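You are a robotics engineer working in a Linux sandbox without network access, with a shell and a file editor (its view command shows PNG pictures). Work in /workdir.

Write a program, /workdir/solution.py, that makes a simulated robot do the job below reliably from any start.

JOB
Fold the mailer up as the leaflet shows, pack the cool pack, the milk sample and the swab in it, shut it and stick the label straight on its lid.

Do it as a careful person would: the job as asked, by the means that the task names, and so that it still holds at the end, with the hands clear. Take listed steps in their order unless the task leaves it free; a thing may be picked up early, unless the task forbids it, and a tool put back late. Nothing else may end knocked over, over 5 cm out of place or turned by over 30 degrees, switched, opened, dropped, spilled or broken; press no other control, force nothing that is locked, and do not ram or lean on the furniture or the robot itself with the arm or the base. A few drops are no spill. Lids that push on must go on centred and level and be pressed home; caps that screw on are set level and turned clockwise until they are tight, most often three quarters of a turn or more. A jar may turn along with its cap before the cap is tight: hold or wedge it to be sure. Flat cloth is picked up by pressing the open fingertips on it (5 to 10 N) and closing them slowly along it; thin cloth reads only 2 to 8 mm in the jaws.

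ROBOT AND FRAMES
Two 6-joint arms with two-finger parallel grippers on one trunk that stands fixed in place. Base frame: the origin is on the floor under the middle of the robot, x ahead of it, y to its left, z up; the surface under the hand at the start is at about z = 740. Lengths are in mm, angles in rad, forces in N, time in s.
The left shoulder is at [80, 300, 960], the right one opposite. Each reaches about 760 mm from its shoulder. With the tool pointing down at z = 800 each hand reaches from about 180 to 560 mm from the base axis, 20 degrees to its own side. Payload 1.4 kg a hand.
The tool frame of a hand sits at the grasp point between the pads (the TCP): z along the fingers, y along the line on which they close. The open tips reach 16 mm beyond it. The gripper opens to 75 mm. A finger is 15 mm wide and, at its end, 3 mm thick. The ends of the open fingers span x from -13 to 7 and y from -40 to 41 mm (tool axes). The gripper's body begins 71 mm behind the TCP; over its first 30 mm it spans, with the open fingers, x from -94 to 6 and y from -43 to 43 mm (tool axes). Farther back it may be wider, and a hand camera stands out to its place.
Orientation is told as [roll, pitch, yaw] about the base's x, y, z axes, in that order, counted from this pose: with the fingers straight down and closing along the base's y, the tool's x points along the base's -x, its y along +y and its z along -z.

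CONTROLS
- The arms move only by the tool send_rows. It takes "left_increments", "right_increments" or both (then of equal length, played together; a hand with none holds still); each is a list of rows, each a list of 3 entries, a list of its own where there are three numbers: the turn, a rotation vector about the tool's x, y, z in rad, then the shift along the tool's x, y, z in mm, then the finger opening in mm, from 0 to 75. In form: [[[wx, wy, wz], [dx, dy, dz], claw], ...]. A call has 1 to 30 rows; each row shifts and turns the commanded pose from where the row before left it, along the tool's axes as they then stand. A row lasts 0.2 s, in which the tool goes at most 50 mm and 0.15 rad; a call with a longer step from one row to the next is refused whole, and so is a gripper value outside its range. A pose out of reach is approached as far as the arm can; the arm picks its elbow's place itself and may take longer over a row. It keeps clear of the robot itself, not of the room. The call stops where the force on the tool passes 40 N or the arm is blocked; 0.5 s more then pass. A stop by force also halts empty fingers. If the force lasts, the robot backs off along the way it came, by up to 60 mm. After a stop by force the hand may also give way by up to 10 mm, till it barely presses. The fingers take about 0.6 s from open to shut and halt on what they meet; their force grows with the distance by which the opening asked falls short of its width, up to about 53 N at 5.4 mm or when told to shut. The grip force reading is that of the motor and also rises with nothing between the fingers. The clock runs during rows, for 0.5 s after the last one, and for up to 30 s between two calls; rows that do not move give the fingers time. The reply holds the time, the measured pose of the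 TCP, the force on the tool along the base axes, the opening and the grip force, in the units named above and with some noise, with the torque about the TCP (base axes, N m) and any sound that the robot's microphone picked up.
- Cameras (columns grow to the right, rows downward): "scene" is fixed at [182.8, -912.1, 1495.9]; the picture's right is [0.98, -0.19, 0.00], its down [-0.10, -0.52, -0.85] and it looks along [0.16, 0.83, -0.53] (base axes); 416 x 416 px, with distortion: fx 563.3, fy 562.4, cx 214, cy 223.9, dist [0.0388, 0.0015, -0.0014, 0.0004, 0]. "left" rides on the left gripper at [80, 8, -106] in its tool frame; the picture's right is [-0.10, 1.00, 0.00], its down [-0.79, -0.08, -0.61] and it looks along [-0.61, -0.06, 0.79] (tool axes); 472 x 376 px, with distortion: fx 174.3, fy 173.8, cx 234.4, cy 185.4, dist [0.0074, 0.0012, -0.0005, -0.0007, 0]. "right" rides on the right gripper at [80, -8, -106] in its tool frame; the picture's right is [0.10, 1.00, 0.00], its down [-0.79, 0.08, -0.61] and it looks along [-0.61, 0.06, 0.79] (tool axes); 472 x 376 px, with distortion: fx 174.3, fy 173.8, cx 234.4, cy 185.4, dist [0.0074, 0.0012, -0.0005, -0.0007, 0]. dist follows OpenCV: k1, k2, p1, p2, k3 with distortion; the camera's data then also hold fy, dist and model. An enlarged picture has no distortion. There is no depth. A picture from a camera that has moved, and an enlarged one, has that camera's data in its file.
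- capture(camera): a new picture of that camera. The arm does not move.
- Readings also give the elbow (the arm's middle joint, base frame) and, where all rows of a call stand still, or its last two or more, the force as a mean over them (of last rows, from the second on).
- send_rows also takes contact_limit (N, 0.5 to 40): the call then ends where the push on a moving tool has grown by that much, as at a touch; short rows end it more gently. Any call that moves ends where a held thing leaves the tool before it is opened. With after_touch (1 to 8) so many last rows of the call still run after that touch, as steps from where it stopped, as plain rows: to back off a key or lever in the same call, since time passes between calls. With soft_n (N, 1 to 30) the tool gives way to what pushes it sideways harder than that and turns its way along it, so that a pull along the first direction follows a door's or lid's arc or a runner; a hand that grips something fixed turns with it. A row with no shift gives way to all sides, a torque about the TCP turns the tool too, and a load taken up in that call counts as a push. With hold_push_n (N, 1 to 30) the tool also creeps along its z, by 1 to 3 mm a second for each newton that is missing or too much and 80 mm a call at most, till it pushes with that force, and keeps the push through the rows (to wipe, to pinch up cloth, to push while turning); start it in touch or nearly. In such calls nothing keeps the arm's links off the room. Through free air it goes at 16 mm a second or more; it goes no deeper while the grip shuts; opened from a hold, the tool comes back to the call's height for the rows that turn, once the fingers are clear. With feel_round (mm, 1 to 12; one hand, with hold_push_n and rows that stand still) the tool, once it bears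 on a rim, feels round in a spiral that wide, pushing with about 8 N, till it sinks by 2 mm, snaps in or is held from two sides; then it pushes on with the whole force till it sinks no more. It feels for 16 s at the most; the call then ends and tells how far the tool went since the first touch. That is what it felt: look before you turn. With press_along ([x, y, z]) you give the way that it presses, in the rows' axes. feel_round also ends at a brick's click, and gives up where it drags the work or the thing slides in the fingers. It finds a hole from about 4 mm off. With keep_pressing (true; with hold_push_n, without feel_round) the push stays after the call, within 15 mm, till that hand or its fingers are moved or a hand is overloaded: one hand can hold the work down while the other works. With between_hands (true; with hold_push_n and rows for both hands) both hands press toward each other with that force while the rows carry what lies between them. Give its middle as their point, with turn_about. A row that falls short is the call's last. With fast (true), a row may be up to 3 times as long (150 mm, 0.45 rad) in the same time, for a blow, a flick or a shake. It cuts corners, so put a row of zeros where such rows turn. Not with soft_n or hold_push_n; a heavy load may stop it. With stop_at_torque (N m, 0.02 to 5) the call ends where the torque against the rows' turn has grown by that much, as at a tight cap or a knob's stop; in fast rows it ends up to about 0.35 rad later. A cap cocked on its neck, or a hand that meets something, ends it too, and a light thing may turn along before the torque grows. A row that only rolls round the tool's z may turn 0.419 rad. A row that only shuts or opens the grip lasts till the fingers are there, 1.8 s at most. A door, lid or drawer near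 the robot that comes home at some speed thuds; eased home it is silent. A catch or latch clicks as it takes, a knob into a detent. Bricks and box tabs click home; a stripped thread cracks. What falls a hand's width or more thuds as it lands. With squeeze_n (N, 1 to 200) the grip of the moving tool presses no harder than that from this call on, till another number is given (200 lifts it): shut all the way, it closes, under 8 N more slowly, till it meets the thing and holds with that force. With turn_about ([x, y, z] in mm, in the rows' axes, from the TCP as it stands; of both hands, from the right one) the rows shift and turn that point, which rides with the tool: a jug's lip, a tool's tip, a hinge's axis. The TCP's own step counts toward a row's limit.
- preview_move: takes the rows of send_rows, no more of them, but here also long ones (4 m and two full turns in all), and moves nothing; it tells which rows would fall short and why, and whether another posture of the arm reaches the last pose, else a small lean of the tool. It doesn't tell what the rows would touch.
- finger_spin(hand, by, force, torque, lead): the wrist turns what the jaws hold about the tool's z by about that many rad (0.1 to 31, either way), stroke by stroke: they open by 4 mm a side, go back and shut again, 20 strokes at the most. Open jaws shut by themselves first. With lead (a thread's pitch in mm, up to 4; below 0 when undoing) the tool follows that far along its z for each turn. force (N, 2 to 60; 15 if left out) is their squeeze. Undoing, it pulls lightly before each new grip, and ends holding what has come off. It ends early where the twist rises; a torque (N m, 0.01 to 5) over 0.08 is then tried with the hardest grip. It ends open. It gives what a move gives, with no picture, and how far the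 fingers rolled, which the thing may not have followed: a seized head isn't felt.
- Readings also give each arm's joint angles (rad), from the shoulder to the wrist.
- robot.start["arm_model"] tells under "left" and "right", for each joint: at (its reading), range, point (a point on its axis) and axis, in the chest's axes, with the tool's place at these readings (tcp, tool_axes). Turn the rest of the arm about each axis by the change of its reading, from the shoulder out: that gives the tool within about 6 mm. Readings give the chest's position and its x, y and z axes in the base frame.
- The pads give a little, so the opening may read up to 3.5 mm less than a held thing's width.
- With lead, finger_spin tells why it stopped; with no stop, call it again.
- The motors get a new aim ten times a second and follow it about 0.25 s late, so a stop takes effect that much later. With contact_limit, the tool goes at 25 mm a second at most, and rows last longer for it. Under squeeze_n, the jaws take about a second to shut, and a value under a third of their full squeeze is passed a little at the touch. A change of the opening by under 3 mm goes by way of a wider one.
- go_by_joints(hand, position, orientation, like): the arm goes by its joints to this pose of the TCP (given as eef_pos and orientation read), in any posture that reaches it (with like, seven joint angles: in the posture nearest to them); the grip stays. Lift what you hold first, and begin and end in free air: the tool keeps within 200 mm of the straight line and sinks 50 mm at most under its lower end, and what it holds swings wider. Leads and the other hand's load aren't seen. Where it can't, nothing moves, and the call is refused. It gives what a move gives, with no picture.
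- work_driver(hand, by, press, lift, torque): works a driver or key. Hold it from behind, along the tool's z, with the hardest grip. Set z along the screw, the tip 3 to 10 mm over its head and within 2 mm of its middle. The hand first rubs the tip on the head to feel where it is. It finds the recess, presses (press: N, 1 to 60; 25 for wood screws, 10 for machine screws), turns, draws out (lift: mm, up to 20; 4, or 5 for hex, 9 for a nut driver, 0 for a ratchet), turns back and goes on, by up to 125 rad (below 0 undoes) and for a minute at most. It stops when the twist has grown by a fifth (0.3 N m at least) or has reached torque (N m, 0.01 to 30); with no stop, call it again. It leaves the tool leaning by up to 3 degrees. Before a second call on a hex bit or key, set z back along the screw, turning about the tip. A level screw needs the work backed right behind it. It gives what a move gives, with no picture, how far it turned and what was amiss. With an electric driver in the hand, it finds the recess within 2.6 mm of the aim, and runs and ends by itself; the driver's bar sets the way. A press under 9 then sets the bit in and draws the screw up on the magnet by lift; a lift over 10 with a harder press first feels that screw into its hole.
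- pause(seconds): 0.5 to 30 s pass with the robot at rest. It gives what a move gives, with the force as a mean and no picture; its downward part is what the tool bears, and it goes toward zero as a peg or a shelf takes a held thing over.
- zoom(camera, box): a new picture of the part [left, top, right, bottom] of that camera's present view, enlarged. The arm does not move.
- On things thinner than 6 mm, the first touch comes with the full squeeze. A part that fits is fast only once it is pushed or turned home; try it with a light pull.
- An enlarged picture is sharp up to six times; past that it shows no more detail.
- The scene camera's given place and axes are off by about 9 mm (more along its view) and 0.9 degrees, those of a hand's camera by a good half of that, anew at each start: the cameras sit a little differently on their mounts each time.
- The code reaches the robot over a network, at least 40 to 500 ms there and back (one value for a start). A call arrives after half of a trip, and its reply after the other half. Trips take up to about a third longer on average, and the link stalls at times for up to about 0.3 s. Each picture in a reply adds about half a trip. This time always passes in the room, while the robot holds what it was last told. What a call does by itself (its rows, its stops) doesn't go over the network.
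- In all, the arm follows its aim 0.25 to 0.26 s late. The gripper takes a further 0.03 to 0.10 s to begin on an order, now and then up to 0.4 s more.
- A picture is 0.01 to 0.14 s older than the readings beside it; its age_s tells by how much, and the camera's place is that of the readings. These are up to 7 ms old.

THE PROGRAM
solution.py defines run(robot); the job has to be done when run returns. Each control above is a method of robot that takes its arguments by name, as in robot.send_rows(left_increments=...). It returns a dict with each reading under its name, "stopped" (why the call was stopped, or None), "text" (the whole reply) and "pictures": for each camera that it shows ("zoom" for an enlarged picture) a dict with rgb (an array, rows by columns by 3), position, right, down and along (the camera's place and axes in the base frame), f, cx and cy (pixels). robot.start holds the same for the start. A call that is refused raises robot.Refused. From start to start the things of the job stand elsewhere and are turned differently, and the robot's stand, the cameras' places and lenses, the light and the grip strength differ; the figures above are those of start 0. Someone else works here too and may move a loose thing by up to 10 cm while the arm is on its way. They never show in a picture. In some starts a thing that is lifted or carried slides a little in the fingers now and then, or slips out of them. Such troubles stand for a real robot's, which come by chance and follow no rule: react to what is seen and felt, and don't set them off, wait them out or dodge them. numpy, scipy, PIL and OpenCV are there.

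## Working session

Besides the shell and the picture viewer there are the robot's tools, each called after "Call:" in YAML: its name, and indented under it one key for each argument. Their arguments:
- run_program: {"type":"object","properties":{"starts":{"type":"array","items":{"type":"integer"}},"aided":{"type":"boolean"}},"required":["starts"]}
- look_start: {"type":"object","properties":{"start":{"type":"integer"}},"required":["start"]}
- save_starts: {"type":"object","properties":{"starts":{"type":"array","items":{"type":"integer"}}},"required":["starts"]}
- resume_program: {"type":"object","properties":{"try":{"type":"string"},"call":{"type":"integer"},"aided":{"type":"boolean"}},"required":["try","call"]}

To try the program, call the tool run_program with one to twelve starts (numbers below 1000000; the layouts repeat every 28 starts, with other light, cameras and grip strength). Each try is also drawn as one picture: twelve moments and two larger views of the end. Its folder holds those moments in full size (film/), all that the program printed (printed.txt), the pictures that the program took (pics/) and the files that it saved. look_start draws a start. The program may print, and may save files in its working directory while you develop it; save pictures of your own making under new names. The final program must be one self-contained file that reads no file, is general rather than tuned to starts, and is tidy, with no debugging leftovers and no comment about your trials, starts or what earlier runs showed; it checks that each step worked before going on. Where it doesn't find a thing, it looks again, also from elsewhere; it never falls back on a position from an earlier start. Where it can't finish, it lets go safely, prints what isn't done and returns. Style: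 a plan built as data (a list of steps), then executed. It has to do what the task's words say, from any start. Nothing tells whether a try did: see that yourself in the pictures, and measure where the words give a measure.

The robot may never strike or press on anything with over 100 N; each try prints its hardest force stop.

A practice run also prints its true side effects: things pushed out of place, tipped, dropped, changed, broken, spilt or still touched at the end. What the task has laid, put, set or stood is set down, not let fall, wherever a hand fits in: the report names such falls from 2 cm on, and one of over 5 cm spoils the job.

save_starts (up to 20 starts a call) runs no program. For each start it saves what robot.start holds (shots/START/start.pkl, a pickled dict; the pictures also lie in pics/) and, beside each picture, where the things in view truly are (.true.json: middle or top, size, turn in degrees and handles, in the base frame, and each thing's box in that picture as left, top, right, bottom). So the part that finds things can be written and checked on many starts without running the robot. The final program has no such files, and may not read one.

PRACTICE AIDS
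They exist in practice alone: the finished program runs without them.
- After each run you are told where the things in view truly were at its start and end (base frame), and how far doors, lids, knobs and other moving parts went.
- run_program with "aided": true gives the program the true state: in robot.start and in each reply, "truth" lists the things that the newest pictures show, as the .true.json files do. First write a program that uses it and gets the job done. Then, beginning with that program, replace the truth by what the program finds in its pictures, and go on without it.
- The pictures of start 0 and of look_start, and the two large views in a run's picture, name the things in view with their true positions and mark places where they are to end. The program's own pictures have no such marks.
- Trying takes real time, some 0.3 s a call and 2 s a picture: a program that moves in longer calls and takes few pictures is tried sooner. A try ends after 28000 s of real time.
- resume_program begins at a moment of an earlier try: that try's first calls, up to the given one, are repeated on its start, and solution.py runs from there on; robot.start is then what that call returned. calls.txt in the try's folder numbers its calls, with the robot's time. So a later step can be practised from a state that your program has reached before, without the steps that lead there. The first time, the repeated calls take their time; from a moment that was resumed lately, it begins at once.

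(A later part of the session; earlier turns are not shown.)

View /workdir/tmp/m1.png

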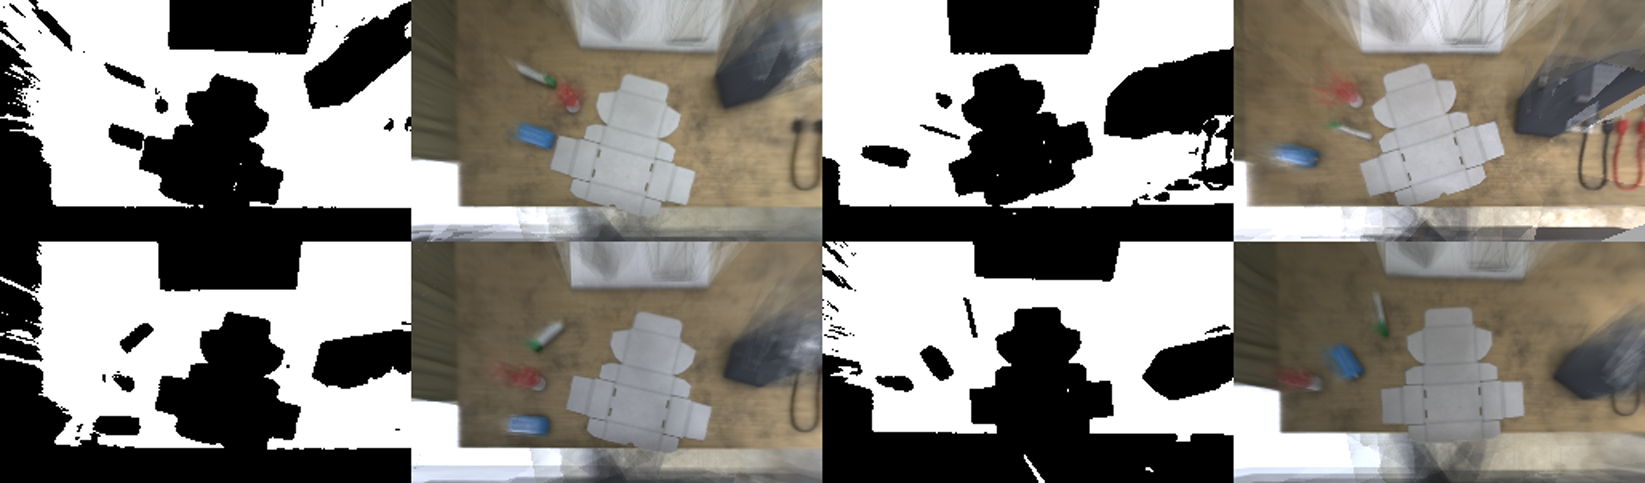

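```bash
cd /workdir && ls src src_old dev tmp | head -150 && wc -l src/*.py && cat src/a_geometry.py src/b_arm.py
```

```text
dev:
__pycache__
base0.py
cal0.py
calib.pkl
dry.py
h.py
scan.py
sol.py
vis0.py
x0.py
x1.py

src:
a_geometry.py
b_arm.py
c_mailer.py
c_things.py
d_rig.py
e_vision.py
g_job.py

src_old:
a_geometry.py
b_arm.py
c_mailer.py
c_things.py
d_rig.py
g_job.py

tmp:
a.py
b.py
beam.pkl
beam.py
blank.png
bound.pkl
build.py
c.py
cal.pkl
d.py
e.py
k.py
lay.py
layouts.pkl
log.txt
m1.png
m2.png
mont.py
t1.py
t2.py
t3.py
top.py
v.py
  147 src/a_geometry.py
  185 src/b_arm.py
  141 src/c_mailer.py
   49 src/c_things.py
  187 src/d_rig.py
  262 src/e_vision.py
  380 src/g_job.py
 1351 total
"""Fold a mailer, pack it, shut it and label it.

Lengths are in mm, forces in N, angles in degrees unless they are joint angles or
rotation vectors.  The mailer's frame has its origin on the table under the middle of
the floor panel, u toward the lid, v to the left and z up.
"""
import re
from collections import namedtuple
from contextlib import suppress

import cv2
import numpy as np
from scipy.ndimage import gaussian_filter, gaussian_filter1d, map_coordinates
from scipy.optimize import least_squares
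from scipy.spatial import cKDTree
from scipy.spatial.transform import Rotation


class Trouble(Exception):
    """Something did not go as the step needs it."""


# ---------------------------------------------------------------- geometry

def vec(*values):
    return np.array(values, float)


U, V, UP, NONE = vec(1, 0, 0), vec(0, 1, 0), vec(0, 0, 1), vec(0, 0, 0)
TABLE = 740.0


def sin(degrees):
    return np.sin(np.radians(degrees))


def cos(degrees):
    return np.cos(np.radians(degrees))


def wrap(degrees, period=360):
    return (degrees + period / 2) % period - period / 2


def norm(v):
    return float(np.linalg.norm(v))


def unit(v):
    return v / np.maximum(np.linalg.norm(v, axis=-1, keepdims=True), 1e-9)


def cross(a, b):
    ahead, behind = [1, 2, 0], [2, 0, 1]
    return a[..., ahead] * b[..., behind] - a[..., behind] * b[..., ahead]


def rot(rotvec):
    return cv2.Rodrigues(np.asarray(rotvec, float))[0]


def rotvec_of(R):
    return Rotation.from_matrix(R).as_rotvec()


def about(axis, degrees):
    return rot(axis * np.radians(degrees))


def pose(p=NONE, R=np.eye(3)):
    M = np.eye(4)
    M[:3, :3], M[:3, 3] = R, p
    return M


def inverse(M):
    return pose(-M[:3, 3] @ M[:3, :3], M[:3, :3].T)


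def apply(M, points):
    return np.asarray(points, float) @ M[:3, :3].T + M[:3, 3]


def twist(x):
    return pose(x[3:6], rot(x[:3]))


def blend(A, B, t):
    turn = rotvec_of(A[:3, :3].T @ B[:3, :3])
    return pose(A[:3, 3] * (1 - t) + B[:3, 3] * t, A[:3, :3] @ rot(turn * t))


def on_table(x, y, yaw):
    return pose((x, y, TABLE), about(UP, yaw))


def heading(M):
    return np.degrees(np.arctan2(M[1, 0], M[0, 0]))


FINGERS_DOWN = np.diag([-1.0, 1, -1])


def stance(yaw=0, lean_u=0, lean_v=0):
    """Fingers down, turned by yaw, with the hand's body leaning toward +u and +v."""
    up = unit(vec(np.tan(np.radians(lean_u)), np.tan(np.radians(lean_v)), 1))
    lean = rot(unit(cross(UP, up)) * np.arccos(up[2]))
    return lean @ about(UP, yaw) @ FINGERS_DOWN


def spaced(a, b, step):
    """Points from a to b, both included, at most step apart."""
    return np.linspace(a, b, int(np.ceil(norm(np.subtract(b, a)) / step)) + 1)


def lattice(low, high, step):
    """A grid of points over a rectangle or a box, indexed like its axes."""
    axes = (np.arange(a, b + step / 2, step) for a, b in zip(low, high))
    return np.stack(np.meshgrid(*axes, indexing="ij"), -1)


def within(polygon, points):
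    """Which of the points lie in the polygon."""
    a, b = polygon, np.roll(polygon, -1, 0)
    x, y = points[:, :1], points[:, 1:2]
    slope = (b[:, 0] - a[:, 0]) / (b[:, 1] - a[:, 1] + 1e-9)
    crossed = ((a[:, 1] > y) != (b[:, 1] > y)) & (x < a[:, 0] + (y - a[:, 1]) * slope)
    return crossed.sum(1) % 2 == 1


def sleeve(sections, step):
    """Points on a solid given by rectangles (z, x0, x1, y0, y1)."""
    points = []
    for lower, upper in zip(sections, sections[1:]):
        for z, x0, x1, y0, y1 in spaced(lower, upper, step):
            corners = np.array([(x0, y0, z), (x1, y0, z), (x1, y1, z), (x0, y1, z)])
            points += [spaced(a, b, step) for a, b in zip(corners, np.roll(corners, 1, 0))]
    for z, x0, x1, y0, y1 in (sections[0], sections[-1]):
        points += [spaced((x0, y, z), (x1, y, z), step) for y in spaced(y0, y1, step)]
    return np.vstack(points)


def block(length, width, height, step=10):
    """Points on a box that stands on the origin."""
    return sleeve([(z, -length / 2, length / 2, -width / 2, width / 2) for z in (0, height)], step)


# ---------------------------------------------------------------- the arms

FOREARM, FOREARM_BEND = np.hypot(245, 60), np.arctan2(60, 245)
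JOINT_LOW = vec(-2.583, -1.536, 0.45, -1.536, 0.035, -2.059)
JOINT_HIGH = vec(3.019, 2.059, 3.054, 1.536, 3.107, 2.059)
JOINT_STIFFNESS = vec(300, 300, 300, 13, 13, 11)
JOINT_PLAY = vec(3, 4, 5, 6, 5, 6)
LINK_RADII = np.r_[[34] * 9, 52, [38] * 3, [36] * 3, [39] * 3]
TCP_TO_TIP = pose((0, 0, 16))
CAMERA_PLACE = vec(91, -8, -135)
NO_POINTS = np.zeros((0, 3))


def off_beam(points):
    """Distance from the cross beam that carries the arms; below zero inside it."""
    ahead, beyond = points[:, 0] - 165, abs(points[:, 2] - 827) - 40
    return np.hypot(ahead.clip(0), beyond.clip(0)) + np.maximum(ahead, beyond).clip(None, 0)


def finger_points(side, step):
    """One shut finger, seen from the fingertips."""
    sections = [(0, -5, 2.5), (-16, -19, 5), (-24, -25, 6.5), (-46, -43, 16), (-68, -94, 25),
                (-76, -94, 25)]
    return sleeve([(z, x, min(6, 5 - z / 16), 0, y * side) for z, x, y in sections], step)


class Arm:
    """Kinematics of one arm, what it was last told, and where that truly puts its fingertips."""

    FINGERS = {(side, fine): finger_points(side, 2 if fine else 11)
               for side in (1, -1) for fine in (True, False)}

    def __init__(self, name):
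        self.name, self.side = name, 1 if name == "left" else -1
        self.faults = FAULTS_USUAL.copy()
        self.sent = self.aim = self.mount = None
        self.push, self.grip, self.engaged = NONE, 75.0, False
        x, y, z = CAMERA_PLACE * (1, self.side, 1)
        self.body = np.vstack([
            sleeve([(-76, -94, 6, -43, 43), (-98, -94, 6, -43, 43)], 15),
            sleeve([(-98, -72, -16, -28, 28), (-205, -72, -16, -28, 28)], 15),
            block(36, 32, 36, 18) + (x, y, z - 18), spaced((-16, y, z), (x, y, z), 9)])
        self.load = NO_POINTS

    def chain(self, q):
        """Tool pose, joint points and joint axes at these joint angles."""
        s = self.side
        R1 = rot(UP * -s * q[0])
        R2, R3, R4 = (R1 @ rot(V * a) for a in np.cumsum(q[1:4]))
        R6 = R4 @ rot(U * -s * (q[4] - np.pi / 2)) @ rot(UP * -s * q[5])
        points = np.cumsum([(60, 300 * s, 960), 20 * R1[:, 0], 264 * R2[:, 2],
                            R3 @ (-60, 0, 245), 74 * R4[:, 2], NONE], 0)
        axes = np.array([-s * UP, R1[:, 1], R1[:, 1], R1[:, 1], -s * R4[:, 0], -s * R6[:, 2]])
        return pose(points[5] + R6 @ (44, 0, 166.3), R6), points, axes

    def joints(self, M):
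        """Joint angles for a tool pose; out of reach, the elbow comes out overstretched."""
        s, x, z = self.side, M[:3, 0], M[:3, 2]
        wrist = M[:3, 3] - 166.3 * z - 44 * x - (60, 300 * s, 960)
        out = unit(wrist * (1, 1, 0))
        pitch = np.arctan2(z @ out, z[2]) % (2 * np.pi)
        r, h = wrist @ out - 20 - 74 * np.sin(pitch), wrist[2] - 74 * np.cos(pitch)
        stretch = (r * r + h * h - 264 ** 2 - FOREARM ** 2) / (528 * FOREARM)
        elbow = np.arccos(min(max(stretch, -1), 0.99)) - 7 * min(max(stretch - 0.99, 0), 0.2)
        shoulder = np.arctan2(r, h) - np.arctan2(FOREARM * np.sin(elbow), 264 + FOREARM * np.cos(elbow))
        x0 = np.cos(pitch) * out - np.sin(pitch) * UP
        return vec(-s * np.arctan2(out[1], out[0]), shoulder, elbow + FOREARM_BEND,
                   pitch - shoulder - elbow - FOREARM_BEND,
                   np.pi / 2 + s * np.arcsin(z[1] * out[0] - z[0] * out[1]),
                   -s * np.arctan2(x @ cross(z, x0), x @ x0))

    def slack(self, q, grip):
        """How far a posture is from each joint's limits, in degrees, and from the beam, in mm."""
        M, points, _ = self.chain(q)
        hand = off_beam(apply(M @ TCP_TO_TIP, self.hand(grip))).min()
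        return np.r_[np.degrees(q - JOINT_LOW), np.degrees(JOINT_HIGH - q), hand, off_beam(points[4:5]) - 32]

    def reaches(self, tip, margin, grip=0):
        return self.slack(self.posture(tip), grip).min() > margin

    def weight(self, q):
        """Torque of the arm's own weight on each joint."""
        M, points, axes = self.chain(q)
        places = np.vstack([(points[1:4] + points[2:5]) / 2, points[4] + np.outer((20, 90), M[:3, 2])])
        moments = (places - points[:, None]) * vec(1.2, 0.9, 0.45, 0.4, 0.6)[:, None] * 9.81e-3
        moments = (moments * (np.arange(1, 6) >= np.arange(6)[:, None])[..., None]).sum(1)
        return moments[:, 0] * axes[:, 1] - moments[:, 1] * axes[:, 0]

    def true_tool(self, q, faults=None, weight=None):
        """Where the tool truly is when the joints read q."""
        faults = self.faults if faults is None else faults
        weight = self.weight(q) if weight is None else weight
        stand = pose((300, 0, 800)) @ twist(faults[18:24]) @ pose((-300, 0, -800))
        return stand @ self.chain(q + faults[:6] + faults[12:18] * weight)[0]

    def true_tip(self, read):
        return self.tip_at(self.joints(read))

    def levers(self, q):
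        """Joint torque for each newton at the fingertips."""
        M, points, axes = self.chain(q)
        return cross(axes, (apply(M, (0, 0, 16)) - points) / 1000)

    def tip_at(self, q):
        return self.true_tool(q) @ TCP_TO_TIP

    def camera(self, q, faults=None, weight=None):
        """Where the hand's camera truly is when the joints read q."""
        faults = self.faults if faults is None else faults
        return self.true_tool(q, faults, weight) @ self.mount @ twist(faults[6:12])

    def sighting(self, target, R, distance):
        """The fingertips' pose from which the camera has target in the part of its view that is free."""
        eye = (inverse(TCP_TO_TIP) @ self.mount)[:3, 3]
        return pose(target - R @ (eye + distance * vec(-sin(14), 0, cos(14))), R)

    def posture(self, tip):
        """The joint readings at which the fingertips truly are at tip."""
        q = self.joints(tip @ inverse(TCP_TO_TIP))
        for _ in range(3):
            q = self.joints(tip @ inverse(self.tip_at(q)) @ self.chain(q)[0])
        return q

    def command(self, tip, grip, push):
        """The pose to ask for, so that the soft arm holds its tips at tip while pushing.

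        Near the arm's limits the hand leans about its tips by as little as it has to.
        """
        def loaded(lean):
            q = self.posture(tip @ pose(R=about(lean, 1)))
            return q + self.levers(q) @ push / JOINT_STIFFNESS

        def strain(lean):
            return np.r_[lean, 10 * (self.slack(loaded(lean), grip) - 4).clip(None, 0)]

        q = loaded(NONE)
        if self.slack(q, grip).min() < 4:
            lean = least_squares(strain, NONE, ftol=1e-3, max_nfev=12).x
            q = loaded(lean)
            if norm(lean) > 16 or self.slack(q, grip).min() < 1:
                raise Trouble(f"the {self.name} hand can't reach {tip[:3, 3].round()}")
        return self.chain(q)[0]

    def felt(self, read):
        """The push at the fingertips, told by how far the joints have given way."""
        q = self.joints(read)
        give = self.levers(q) / (JOINT_STIFFNESS * JOINT_PLAY)[:, None]
        return np.linalg.lstsq(give, (self.joints(self.sent) - q) / JOINT_PLAY, rcond=None)[0]

    def fingers(self, grip, fine=False):
        return np.vstack([self.FINGERS[side, fine] + V * side * grip / 2 for side in (1, -1)])

    def hand(self, grip):
        return np.vstack([self.fingers(grip), self.body, self.load])

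    def links(self, tip):
        """Points along the middle of the forearm, the wrist and the wrist's motor."""
        _, points, axes = self.chain(self.joints(tip @ inverse(TCP_TO_TIP)))
        return np.vstack([np.linspace(points[2], points[3], 9), np.linspace(points[3], points[4], 4),
                          points[4] + np.outer((22, 44, 66), axes[4] * self.side),
                          points[4] + np.outer((25, 50, 75), tip[:3, 2])])

    def gap(self, tip, grip, tree):
        """Distance from the hand and forearm to the nearest point of the tree."""
        to_hand = tree.query(apply(tip, self.hand(grip)), distance_upper_bound=40)[0]
        to_links = tree.query(self.links(tip), distance_upper_bound=80)[0] - 38
        return min(to_hand.min(), to_links.min(), 40)

    def link_gap(self, tip, others):
        """Distance between this arm's links and the other arm's."""
        between = np.linalg.norm(self.links(tip)[:, None] - others, axis=2)
        return (between - LINK_RADII - LINK_RADII[:, None]).min()

    def outline(self, tip, grip):
        """Points on the hand and forearm, as an obstacle for the other arm."""
        round_links = self.links(tip)[:, None] + 36 * np.vstack([np.eye(3), -np.eye(3)])
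        return np.vstack([apply(tip, self.hand(grip)), round_links.reshape(-1, 3)])


# What an arm's readings are off by: joint offsets, camera mount, sag under weight, stand.
FAULTS_USUAL = np.r_[np.zeros(12), 0, 0.001, 0, 0.011, 0, 0, np.zeros(6)]
FAULTS_SPREAD = np.r_[[0.05] * 6, [0.007] * 3, 4, 4, 8,
                      0.001, 0.002, 0.003, 0.008, 0.005, 0.001, [0.005] * 3, [8] * 3]
```

```bash
cd /workdir && cat src/c_mailer.py src/c_things.py
```

```text
# ---------------------------------------------------------------- the mailer

CARD = 2.8
CREASE_STIFFNESS = 0.026   # N mm for each mm of crease and each degree from its rest

Panel = namedtuple("Panel", "parent hinge out crease outline")


def mirrored(half):
    return half + [(u, -v) for u, v in reversed(half) if v]


def blank_panels():
    """Each panel as it lies in the flat blank; it folds up about hinge, across out."""
    notch = [(-109, 0), (-110.5, 5.5), (-114.5, 9.5), (-120, 11)]
    tuck_corner = [(273, 76), (281, 74.5), (288, 70), (292.5, 63), (294, 55)]
    panels = {
        "floor": (None, NONE, U, 0, mirrored([(-59, 90.6), (59, 90.6)])),
        "front": ("floor", -59 * U, -U, 177, mirrored(notch + [(-120, 88.5), (-59, 88.5)])),
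        "back": ("floor", 59 * U, U, 177, mirrored([(59, 88.5), (120, 88.5)])),
        "lid": ("back", 120 * U, U, 162, mirrored([(120, 81), (235, 81)])),
        "tuck": ("lid", 235 * U, U, 152, mirrored([(235, 76)] + tuck_corner))}
    ear = [(62, 87.6), (118, 87.6), (116, 119), (101.5, 143.5), (66, 143.5), (62, 139.5)]
    wing = [(124.5, 79.5), (126.5, 90), (131, 99), (141, 110), (156, 122), (175, 132.5),
            (213.5, 132.5), (231, 79.5)]
    for s in (1, -1):
        for name, parent, u, v, crease, outline in [
                ("front ear", "front", -90, 87.6, 56, [(-u, v) for u, v in ear]),
                ("back ear", "back", 90, 87.6, 56, ear),
                ("wing", "lid", 185, 79.5, 106, wing),
                ("outer", "floor", 0, 90.6, 122, [(-61, 90.6), (61, 90.6), (61, 151.3), (-61, 151.3)]),
                ("top", ("outer", s), 0, 151.3, 122, [(-59, 151.3), (59, 151.3), (57, 158.8), (-57, 158.8)]),
                ("inner", ("top", s), 0, 158.8, 114, [(-57, 158.8), (57, 158.8), (54, 219.5), (-54, 219.5)])]:
            panels[name, s] = (parent, vec(u, v * s, 0), V * s, crease, [(u, v * s) for u, v in outline])
    return {name: Panel(parent, hinge + UP * CARD / 2, out, crease, np.array(outline, float))
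            for name, (parent, hinge, out, crease, outline) in panels.items()}


PANELS = blank_panels()
NAMES = list(PANELS)


def lineage(name):
    """A panel and those whose folding moves it."""
    return [name] + lineage(PANELS[name].parent) if name else []


def panel_points(outline, step=8):
    grid = lattice(outline.min(0) + step / 2, outline.max(0), step).reshape(-1, 2)
    rim = [spaced(a, b, step) for a, b in zip(outline, np.roll(outline, 1, 0))]
    flat = np.vstack([grid[within(outline, grid)]] + rim)
    return np.c_[flat, np.full(len(flat), CARD / 2)]


def blank_chart():
    """The number of the panel at each millimetre of the flat blank, counted from (-300, -300)."""
    chart = np.full((601, 601), -1, np.int32)
    for number, panel in enumerate(PANELS.values()):
        cv2.fillPoly(chart, [(panel.outline[:, ::-1] + 300).round().astype(np.int32)], number)
    return chart


def panel_at(points, chart=blank_chart()):
    cells = (np.nan_to_num(points[..., :2]) + 300.5).clip(0, 600).astype(int)
    return chart[cells[..., 0], cells[..., 1]]


def blank_rims(step=7):
    """Points along the sides of all panels: the panel's number, the point and the way outward."""
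    rims = []
    for number, panel in enumerate(PANELS.values()):
        for a, b in zip(panel.outline, np.roll(panel.outline, 1, 0)):
            out = unit(b - a)[::-1] * (1, -1)
            out = -out if within(panel.outline, np.array([(a + b) / 2 + out]))[0] else out
            count = int(norm(b - a) / step)
            rims += [(number, *(a + (b - a) * (i + 0.5) / count), CARD / 2, *out, 0) for i in range(count)]
    rims = np.array(rims)
    return rims[:, 0].astype(int), rims[:, 1:4], rims[:, 4:]


# The edges that an eye can see: each one's panel, its point, the way across it in the
# eye's view, and whether it has something other than the mailer behind it.
Edges = namedtuple("Edges", "panel point across lone")


class Mailer:
    """Where the mailer lies, and how far each of its panels is folded."""

    POINTS = {name: panel_points(panel.outline) for name, panel in PANELS.items()}
    RIMS = blank_rims()
    MOVED_BY = np.array([[hinge in lineage(name) for hinge in NAMES] for name in NAMES])

    def __init__(self, place, angles=None):
        self.place = place
        self.angles = dict.fromkeys(PANELS, 0.0) | (angles or {})

    def bent(self, angles):
        return Mailer(self.place, self.angles | angles)

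    def fold(self, name):
        panel = PANELS[name]
        R = about(cross(panel.out, UP), self.angles[name])
        return pose(panel.hinge - R @ panel.hinge, R)

    def frame(self, name):
        """Takes a point of the flat blank on this panel to the mailer's frame."""
        return self.frame(PANELS[name].parent) @ self.fold(name) if PANELS[name].parent else np.eye(4)

    def frames(self):
        """The frames of all panels, on the table."""
        frames = {None: self.place}
        for name, panel in PANELS.items():
            frames[name] = frames[panel.parent] @ self.fold(name)
        return np.array([frames[name] for name in NAMES])

    def points(self):
        return np.vstack([apply(frame, points) for frame, points in zip(self.frames(), self.POINTS.values())])

    def edges(self, eye, frames=None):
        frames = self.frames() if frames is None else frames
        panel, flat, out = self.RIMS
        point, out = (np.einsum("nij,nj->ni", frames[panel, :3, :3], v) for v in (flat, out))
        point, normal = point + frames[panel, :3, 3], frames[panel, :3, 2]
        facing = (unit(eye - point) * normal).sum(1)
        point += normal * np.sign(facing)[:, None] * CARD / 2
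        across = unit(cross(cross(normal, out), point - eye))
        across *= np.sign((across * out).sum(1))[:, None]
        depths = depth_along(frames, eye, point + 3 * across)
        behind, depth = depths.argmin(0), depths.min(0)
        flush = (depth < 8) & ((frames[behind, :3, 2] * normal).sum(1) > cos(25))
        keep = (depth > -5) & ~flush & (abs(facing) > 0.12)
        return Edges(panel[keep], point[keep], across[keep], np.isinf(depth[keep]))


def depth_along(frames, eye, points):
    """For each panel and point: how far beyond the point the ray from eye meets the panel."""
    rays = unit(points - eye) @ frames[:, :3, :3]
    start = (eye - frames[:, None, :3, 3]) @ frames[:, :3, :3]
    far = (CARD / 2 - start[..., 2]) / (rays[..., 2] + 1e-12)
    met = (panel_at(start + far[..., None] * rays) == np.arange(len(frames))[:, None]) & (far > 0)
    return np.where(met, far - np.linalg.norm(points - eye, axis=1), np.inf)
# ---------------------------------------------------------------- the things to pack

class Mark(namedtuple("Mark", "colour height middle length width round", defaults=[False])):
    """A coloured part of a thing, as seen from above; middle is along the thing's x."""

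    def distance(self, points):
        """From the part's outline; below zero inside it."""
        corner = self.width / 2 if self.round else 2
        beyond = abs(points - (self.middle, 0)) - (self.length / 2, self.width / 2) + corner
        return np.linalg.norm(beyond.clip(0), axis=-1) + beyond.max(-1).clip(None, 0) - corner


class Item(namedtuple("Item", "length width height grip_height side_lean turns marks")):
    """An item's frame is under its middle, with x along its length."""

    def points(self):
        points = block(self.length, self.width, self.height, 7)
        if self.length == self.width:
            points[:, :2] *= np.minimum(1, self.width / 2 / (np.hypot(*points[:, :2].T) + 1e-9))[:, None]
        return points

    def grasps(self):
        """Poses of the fingertips on the item, each with a cost, the most natural first."""
        grasps = []
        for yaw in self.turns:
            for back in (0, 10, 20, 30, 40, -10):
                for side in np.arange(-self.side_lean, self.side_lean + 1, 8):
                    for along in (0, -10, 10) if self.length > self.width else (0,):
                        R = about(UP, yaw) @ stance(0, -back, side)
                        z = self.grip_height + self.width / 2 * abs(sin(side))
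                        p = R[:, 2] * (z - self.height / 2) / R[2, 2] + about(UP, yaw) @ vec(along, 0, self.height / 2)
                        grasps.append((pose(p, R), abs(back) / 15 + abs(side) / 4 + abs(along) / 8))
        return sorted(grasps, key=lambda grasp: grasp[1])


ITEMS = {"cool pack": Item(94, 50, 20, 5, 8, (0, 180), [Mark("blue", 10, 0, 88, 52)]),
         "milk sample": Item(46, 46, 34, 12, 0, range(0, 360, 30), [Mark("red", 28, 0, 48, 48, True)]),
         "swab": Item(113, 20, 17, 3, 24, (0, 180),
                      [Mark("green", 8.5, 42, 29, 20), Mark("pale", 8.5, -14, 85, 17)])}
PACKED = {"cool pack": pose((4, -27, CARD)),
          "milk sample": pose((2, 34, CARD)),
          "swab": pose((0, -17, CARD + 20), about(UP, -45))}

# The label's frame is in its middle, with x along it, away from the end that overhangs the feeder.
LABEL_MARKS = [Mark("pale", 0, 0, 90, 60), Mark("dark", 0, 74, 54, 118)]
LABEL_LEVEL = TABLE + 75
FEEDER = block(126, 120, 75) + (37, 0, -75)
```

```bash
cd /workdir && cat src/d_rig.py
```

```text
# ---------------------------------------------------------------- moving

# A waypoint of the fingertips; what is left out stays as it was.
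At = namedtuple("At", "p R grip push", defaults=(None,) * 4)
# One row of a move: the pose asked for, the fingertips' aim, the opening and the push.
Order = namedtuple("Order", "sent aim grip push")

HAND_GAP, LINK_GAP, THING_GAP = 18, 22, 14


def row_between(A, B, grip):
    change = inverse(A) @ B
    return [rotvec_of(change[:3, :3]).tolist(), change[:3, 3].tolist(), float(grip)]


def rows_needed(A, B, shift, turn):
    return max(norm(B[:3, 3] - A[:3, 3]) / shift, norm(rotvec_of(A[:3, :3].T @ B[:3, :3])) / turn)


def camera_place(picture):
    axes = np.array([picture["right"], picture["down"], picture["along"]]).T
    return pose(picture["position"], Rotation.from_matrix(axes).as_matrix())


class Rig:
    """Moves the fingertips along waypoints, and finds free routes between them."""

    def __init__(self, robot):
        self.robot, self.reading, self.clicks = robot, robot.start, 0
        self.left, self.right = Arm("left"), Arm("right")
        self.arm = {1: self.left, -1: self.right}
        self.lens = robot.start["pictures"]
        for arm in self.arm.values():
            arm.mount = inverse(self.read(arm)) @ camera_place(self.lens[arm.name])
            self.take_stock(arm)

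    def call(self, name, **arguments):
        try:
            reply = getattr(self.robot, name)(**arguments)
        except self.robot.Refused as refusal:
            raise Trouble(f"{name} was refused: {refusal}")
        if "left_eef_pos" in reply:
            self.reading = reply
            self.clicks += str(reply.get("heard", "")).count("click")
        return reply

    def picture(self, camera, box=None):
        if box is None:
            return self.call("capture", camera=camera)["pictures"][camera]
        return self.call("zoom", camera=camera, box=[int(side) for side in box])["pictures"]["zoom"]

    def read(self, arm):
        turn = Rotation.from_euler("xyz", self.reading[arm.name + "_orientation"])
        return pose(self.reading[arm.name + "_eef_pos"], turn.as_matrix() @ FINGERS_DOWN)

    def tip(self, arm):
        return arm.tip_at(arm.joints(self.read(arm)))

    def felt(self, arm):
        return arm.felt(self.read(arm))

    def width(self, arm):
        return self.reading[arm.name + "_gripper_width"]

    def take_stock(self, arm):
        arm.sent, arm.aim, arm.push = self.read(arm), self.tip(arm), NONE

    def wait(self, seconds):
        self.call("pause", seconds=seconds)

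    def move(self, paths, frame=np.eye(4), step=30, **options):
        """Plays each arm's waypoints (given in frame) together, step mm in a row at most."""
        now, orders = {arm: (arm.aim, arm.grip, arm.push) for arm in paths}, []
        for i in range(max(map(len, paths.values()))):
            then, count = {}, 1
            for arm, (tip, grip, push) in now.items():
                at = paths[arm][min(i, len(paths[arm]) - 1)]
                then[arm] = (pose(tip[:3, 3] if at.p is None else apply(frame, at.p),
                                  tip[:3, :3] if at.R is None else frame[:3, :3] @ at.R),
                             grip if at.grip is None else at.grip,
                             push if at.push is None else frame[:3, :3] @ at.push)
                count = max(count, rows_needed(tip, then[arm][0], step, 0.12), norm(then[arm][2] - push) / 3)
            for t in np.linspace(0, 1, int(np.ceil(count - 1e-6)) + 1)[1:]:
                orders.append({})
                for arm in paths:
                    (A, g0, f0), (B, g1, f1) = now[arm], then[arm]
                    state = blend(A, B, t), g0 + (g1 - g0) * t, f0 + (f1 - f0) * t
                    orders[-1][arm] = Order(arm.command(*state), *state)
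            now = then
        self.play(orders, options)

    def play(self, orders, options):
        """Sends the orders as rows.  A stop makes both arms forget what they were told."""
        while orders:
            rows, played = {arm.name + "_increments": [] for arm in orders[0]}, []
            while orders and len(played) < 30:
                need = max(rows_needed(arm.sent, order.sent, 49, 0.145) for arm, order in orders[0].items())
                for arm, order in orders[0].items():
                    sent = blend(arm.sent, order.sent, 1 / max(np.ceil(need), 1))
                    rows[arm.name + "_increments"].append(row_between(arm.sent, sent, order.grip))
                    arm.sent, arm.aim, arm.grip, arm.push = order._replace(sent=sent)
                played.append(orders[0] if need > 1 else orders.pop(0))
            reply = self.call("send_rows", **rows, **options)
            stopped = reply["stopped"] or ("out of reach" if "out of reach" in reply["text"] else "")
            if stopped:
                idle = {arm: Order(arm.sent, arm.aim, arm.grip, arm.push) for arm in self.arm.values()}
                for arm in self.arm.values():
                    self.take_stock(arm)
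                if "left the tool" not in stopped:
                    raise Trouble(f"a move ended early ({stopped})")
                done = int(re.search(r"row (\d+)", reply["text"])[1])
                orders = [idle | order for order in played[min(done, len(played) - 1):] + orders]

    def beside(self, arm):
        partner = self.arm[-arm.side]
        return cKDTree(partner.outline(partner.aim, partner.grip)), partner.links(partner.aim)

    def crowded(self, arm, tip, grip):
        """Whether the other arm is near this pose."""
        other, links = self.beside(arm)
        return arm.gap(tip, grip, other) < 40 or arm.link_gap(tip, links) < 55

    def allowed(self, arm, route):
        """Whether the robot itself would follow the route."""
        route = route[::-1][::len(route) // 30 + 1][::-1]
        sent = [arm.sent] + [arm.command(M, arm.grip, NONE) for M in route]
        rows = [row_between(A, B, arm.grip) for A, B in zip(sent, sent[1:])]
        return "fall short" not in self.call("preview_move", **{arm.name + "_increments": rows})["text"]

    def route(self, arm, goal, grip, things, gap=THING_GAP):
        """A short route that is nowhere tighter than it has to be at its own ends.

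        It leaves and arrives in a straight line, and goes by the joints in between.
        """
        things, (other, links) = cKDTree(things), self.beside(arm)
        start, goal = (arm.tip_at(arm.joints(arm.command(end, grip, NONE))) for end in (arm.aim, goal))
        grip = max(grip, arm.grip)

        def room(tip):
            hand = apply(tip, arm.hand(grip))
            return vec(arm.gap(tip, grip, other) - HAND_GAP, arm.link_gap(tip, links) - LINK_GAP,
                       arm.gap(tip, grip, things) - gap, hand[:, 2].min() - TABLE - gap, off_beam(hand).min() - 20)

        def sidings(end):
            """Straight ways from an end that lose no room, each with its last posture."""
            least, found = room(end).clip(None, 0) - 2.5, [([end], arm.posture(end))]
            toward = unit((vec(60, 300 * arm.side, 0) - end[:3, 3]) * (1, 1, 0))
            for way in (UP, -end[:3, 2], unit(UP + toward), unit(UP + V * arm.side), unit(UP - U),
                        unit(UP + U), V * arm.side):
                line = [end]
                for far in (5, 11, 19, 32, 48, 66, 86, 108, 130, 150):
                    line = line + [pose(way * far) @ end]
                    if (room(line[-1]) < least).any():
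                        break
                    if far in (32, 66, 108, 150) and arm.reaches(line[-1], 2, grip):
                        found.append((line, arm.posture(line[-1])))
            return [(line, q) for line, q in found if room(line[-1]).min() > -3] or found

        def distance(a, b):
            return norm((a - b) * (450, 450, 350, 230, 180, 130))

        def swing(a, b):
            return np.linspace(a, b, 2 + int(distance(a, b) / 20))[1:]

        def length(line):
            return norm(line[-1][:3, 3] - line[0][:3, 3])

        leaving, arriving, chance, tries = sidings(start), sidings(goal), np.random.default_rng(0), []
        for spread in np.repeat([0, 0.15, 0.3, 0.5], 200):
            (out, a), (back, b) = (ways[chance.integers(len(ways))] for ways in (leaving, arriving))
            via = a + (b - a) * chance.random(6) + chance.normal(0, spread, 6) if spread else (a + b) / 2
            via = np.clip(via, JOINT_LOW + 0.1, JOINT_HIGH - 0.1)
            cost = length(out) + length(back) + distance(a, via) + distance(via, b)
            tries.append((round(cost, 3), (out, a, via, b, back)))
        for slack in (3, 8):
            for _, (out, a, via, b, back) in sorted(dict(tries).items()):
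                postures = np.vstack([swing(a, via), swing(via, b)])
                least = np.minimum(room(out[-1]), room(back[-1])).clip(None, 0) - slack
                if all((room(arm.tip_at(q)) > least).all() for q in chance.permutation(postures)):
                    route = out[2::2] + [arm.tip_at(q) for q in postures[-3::-2][::-1]] + back[::-2]
                    if self.allowed(arm, route):
                        return route
        raise Trouble(f"no free route for the {arm.name} hand")

    def travel(self, arm, goal, grip, things, gap=THING_GAP):
        route = self.route(arm, goal, grip, things, gap)
        self.move({arm: [At(M[:3, 3], M[:3, :3], grip, NONE) for M in route]}, step=44)
```

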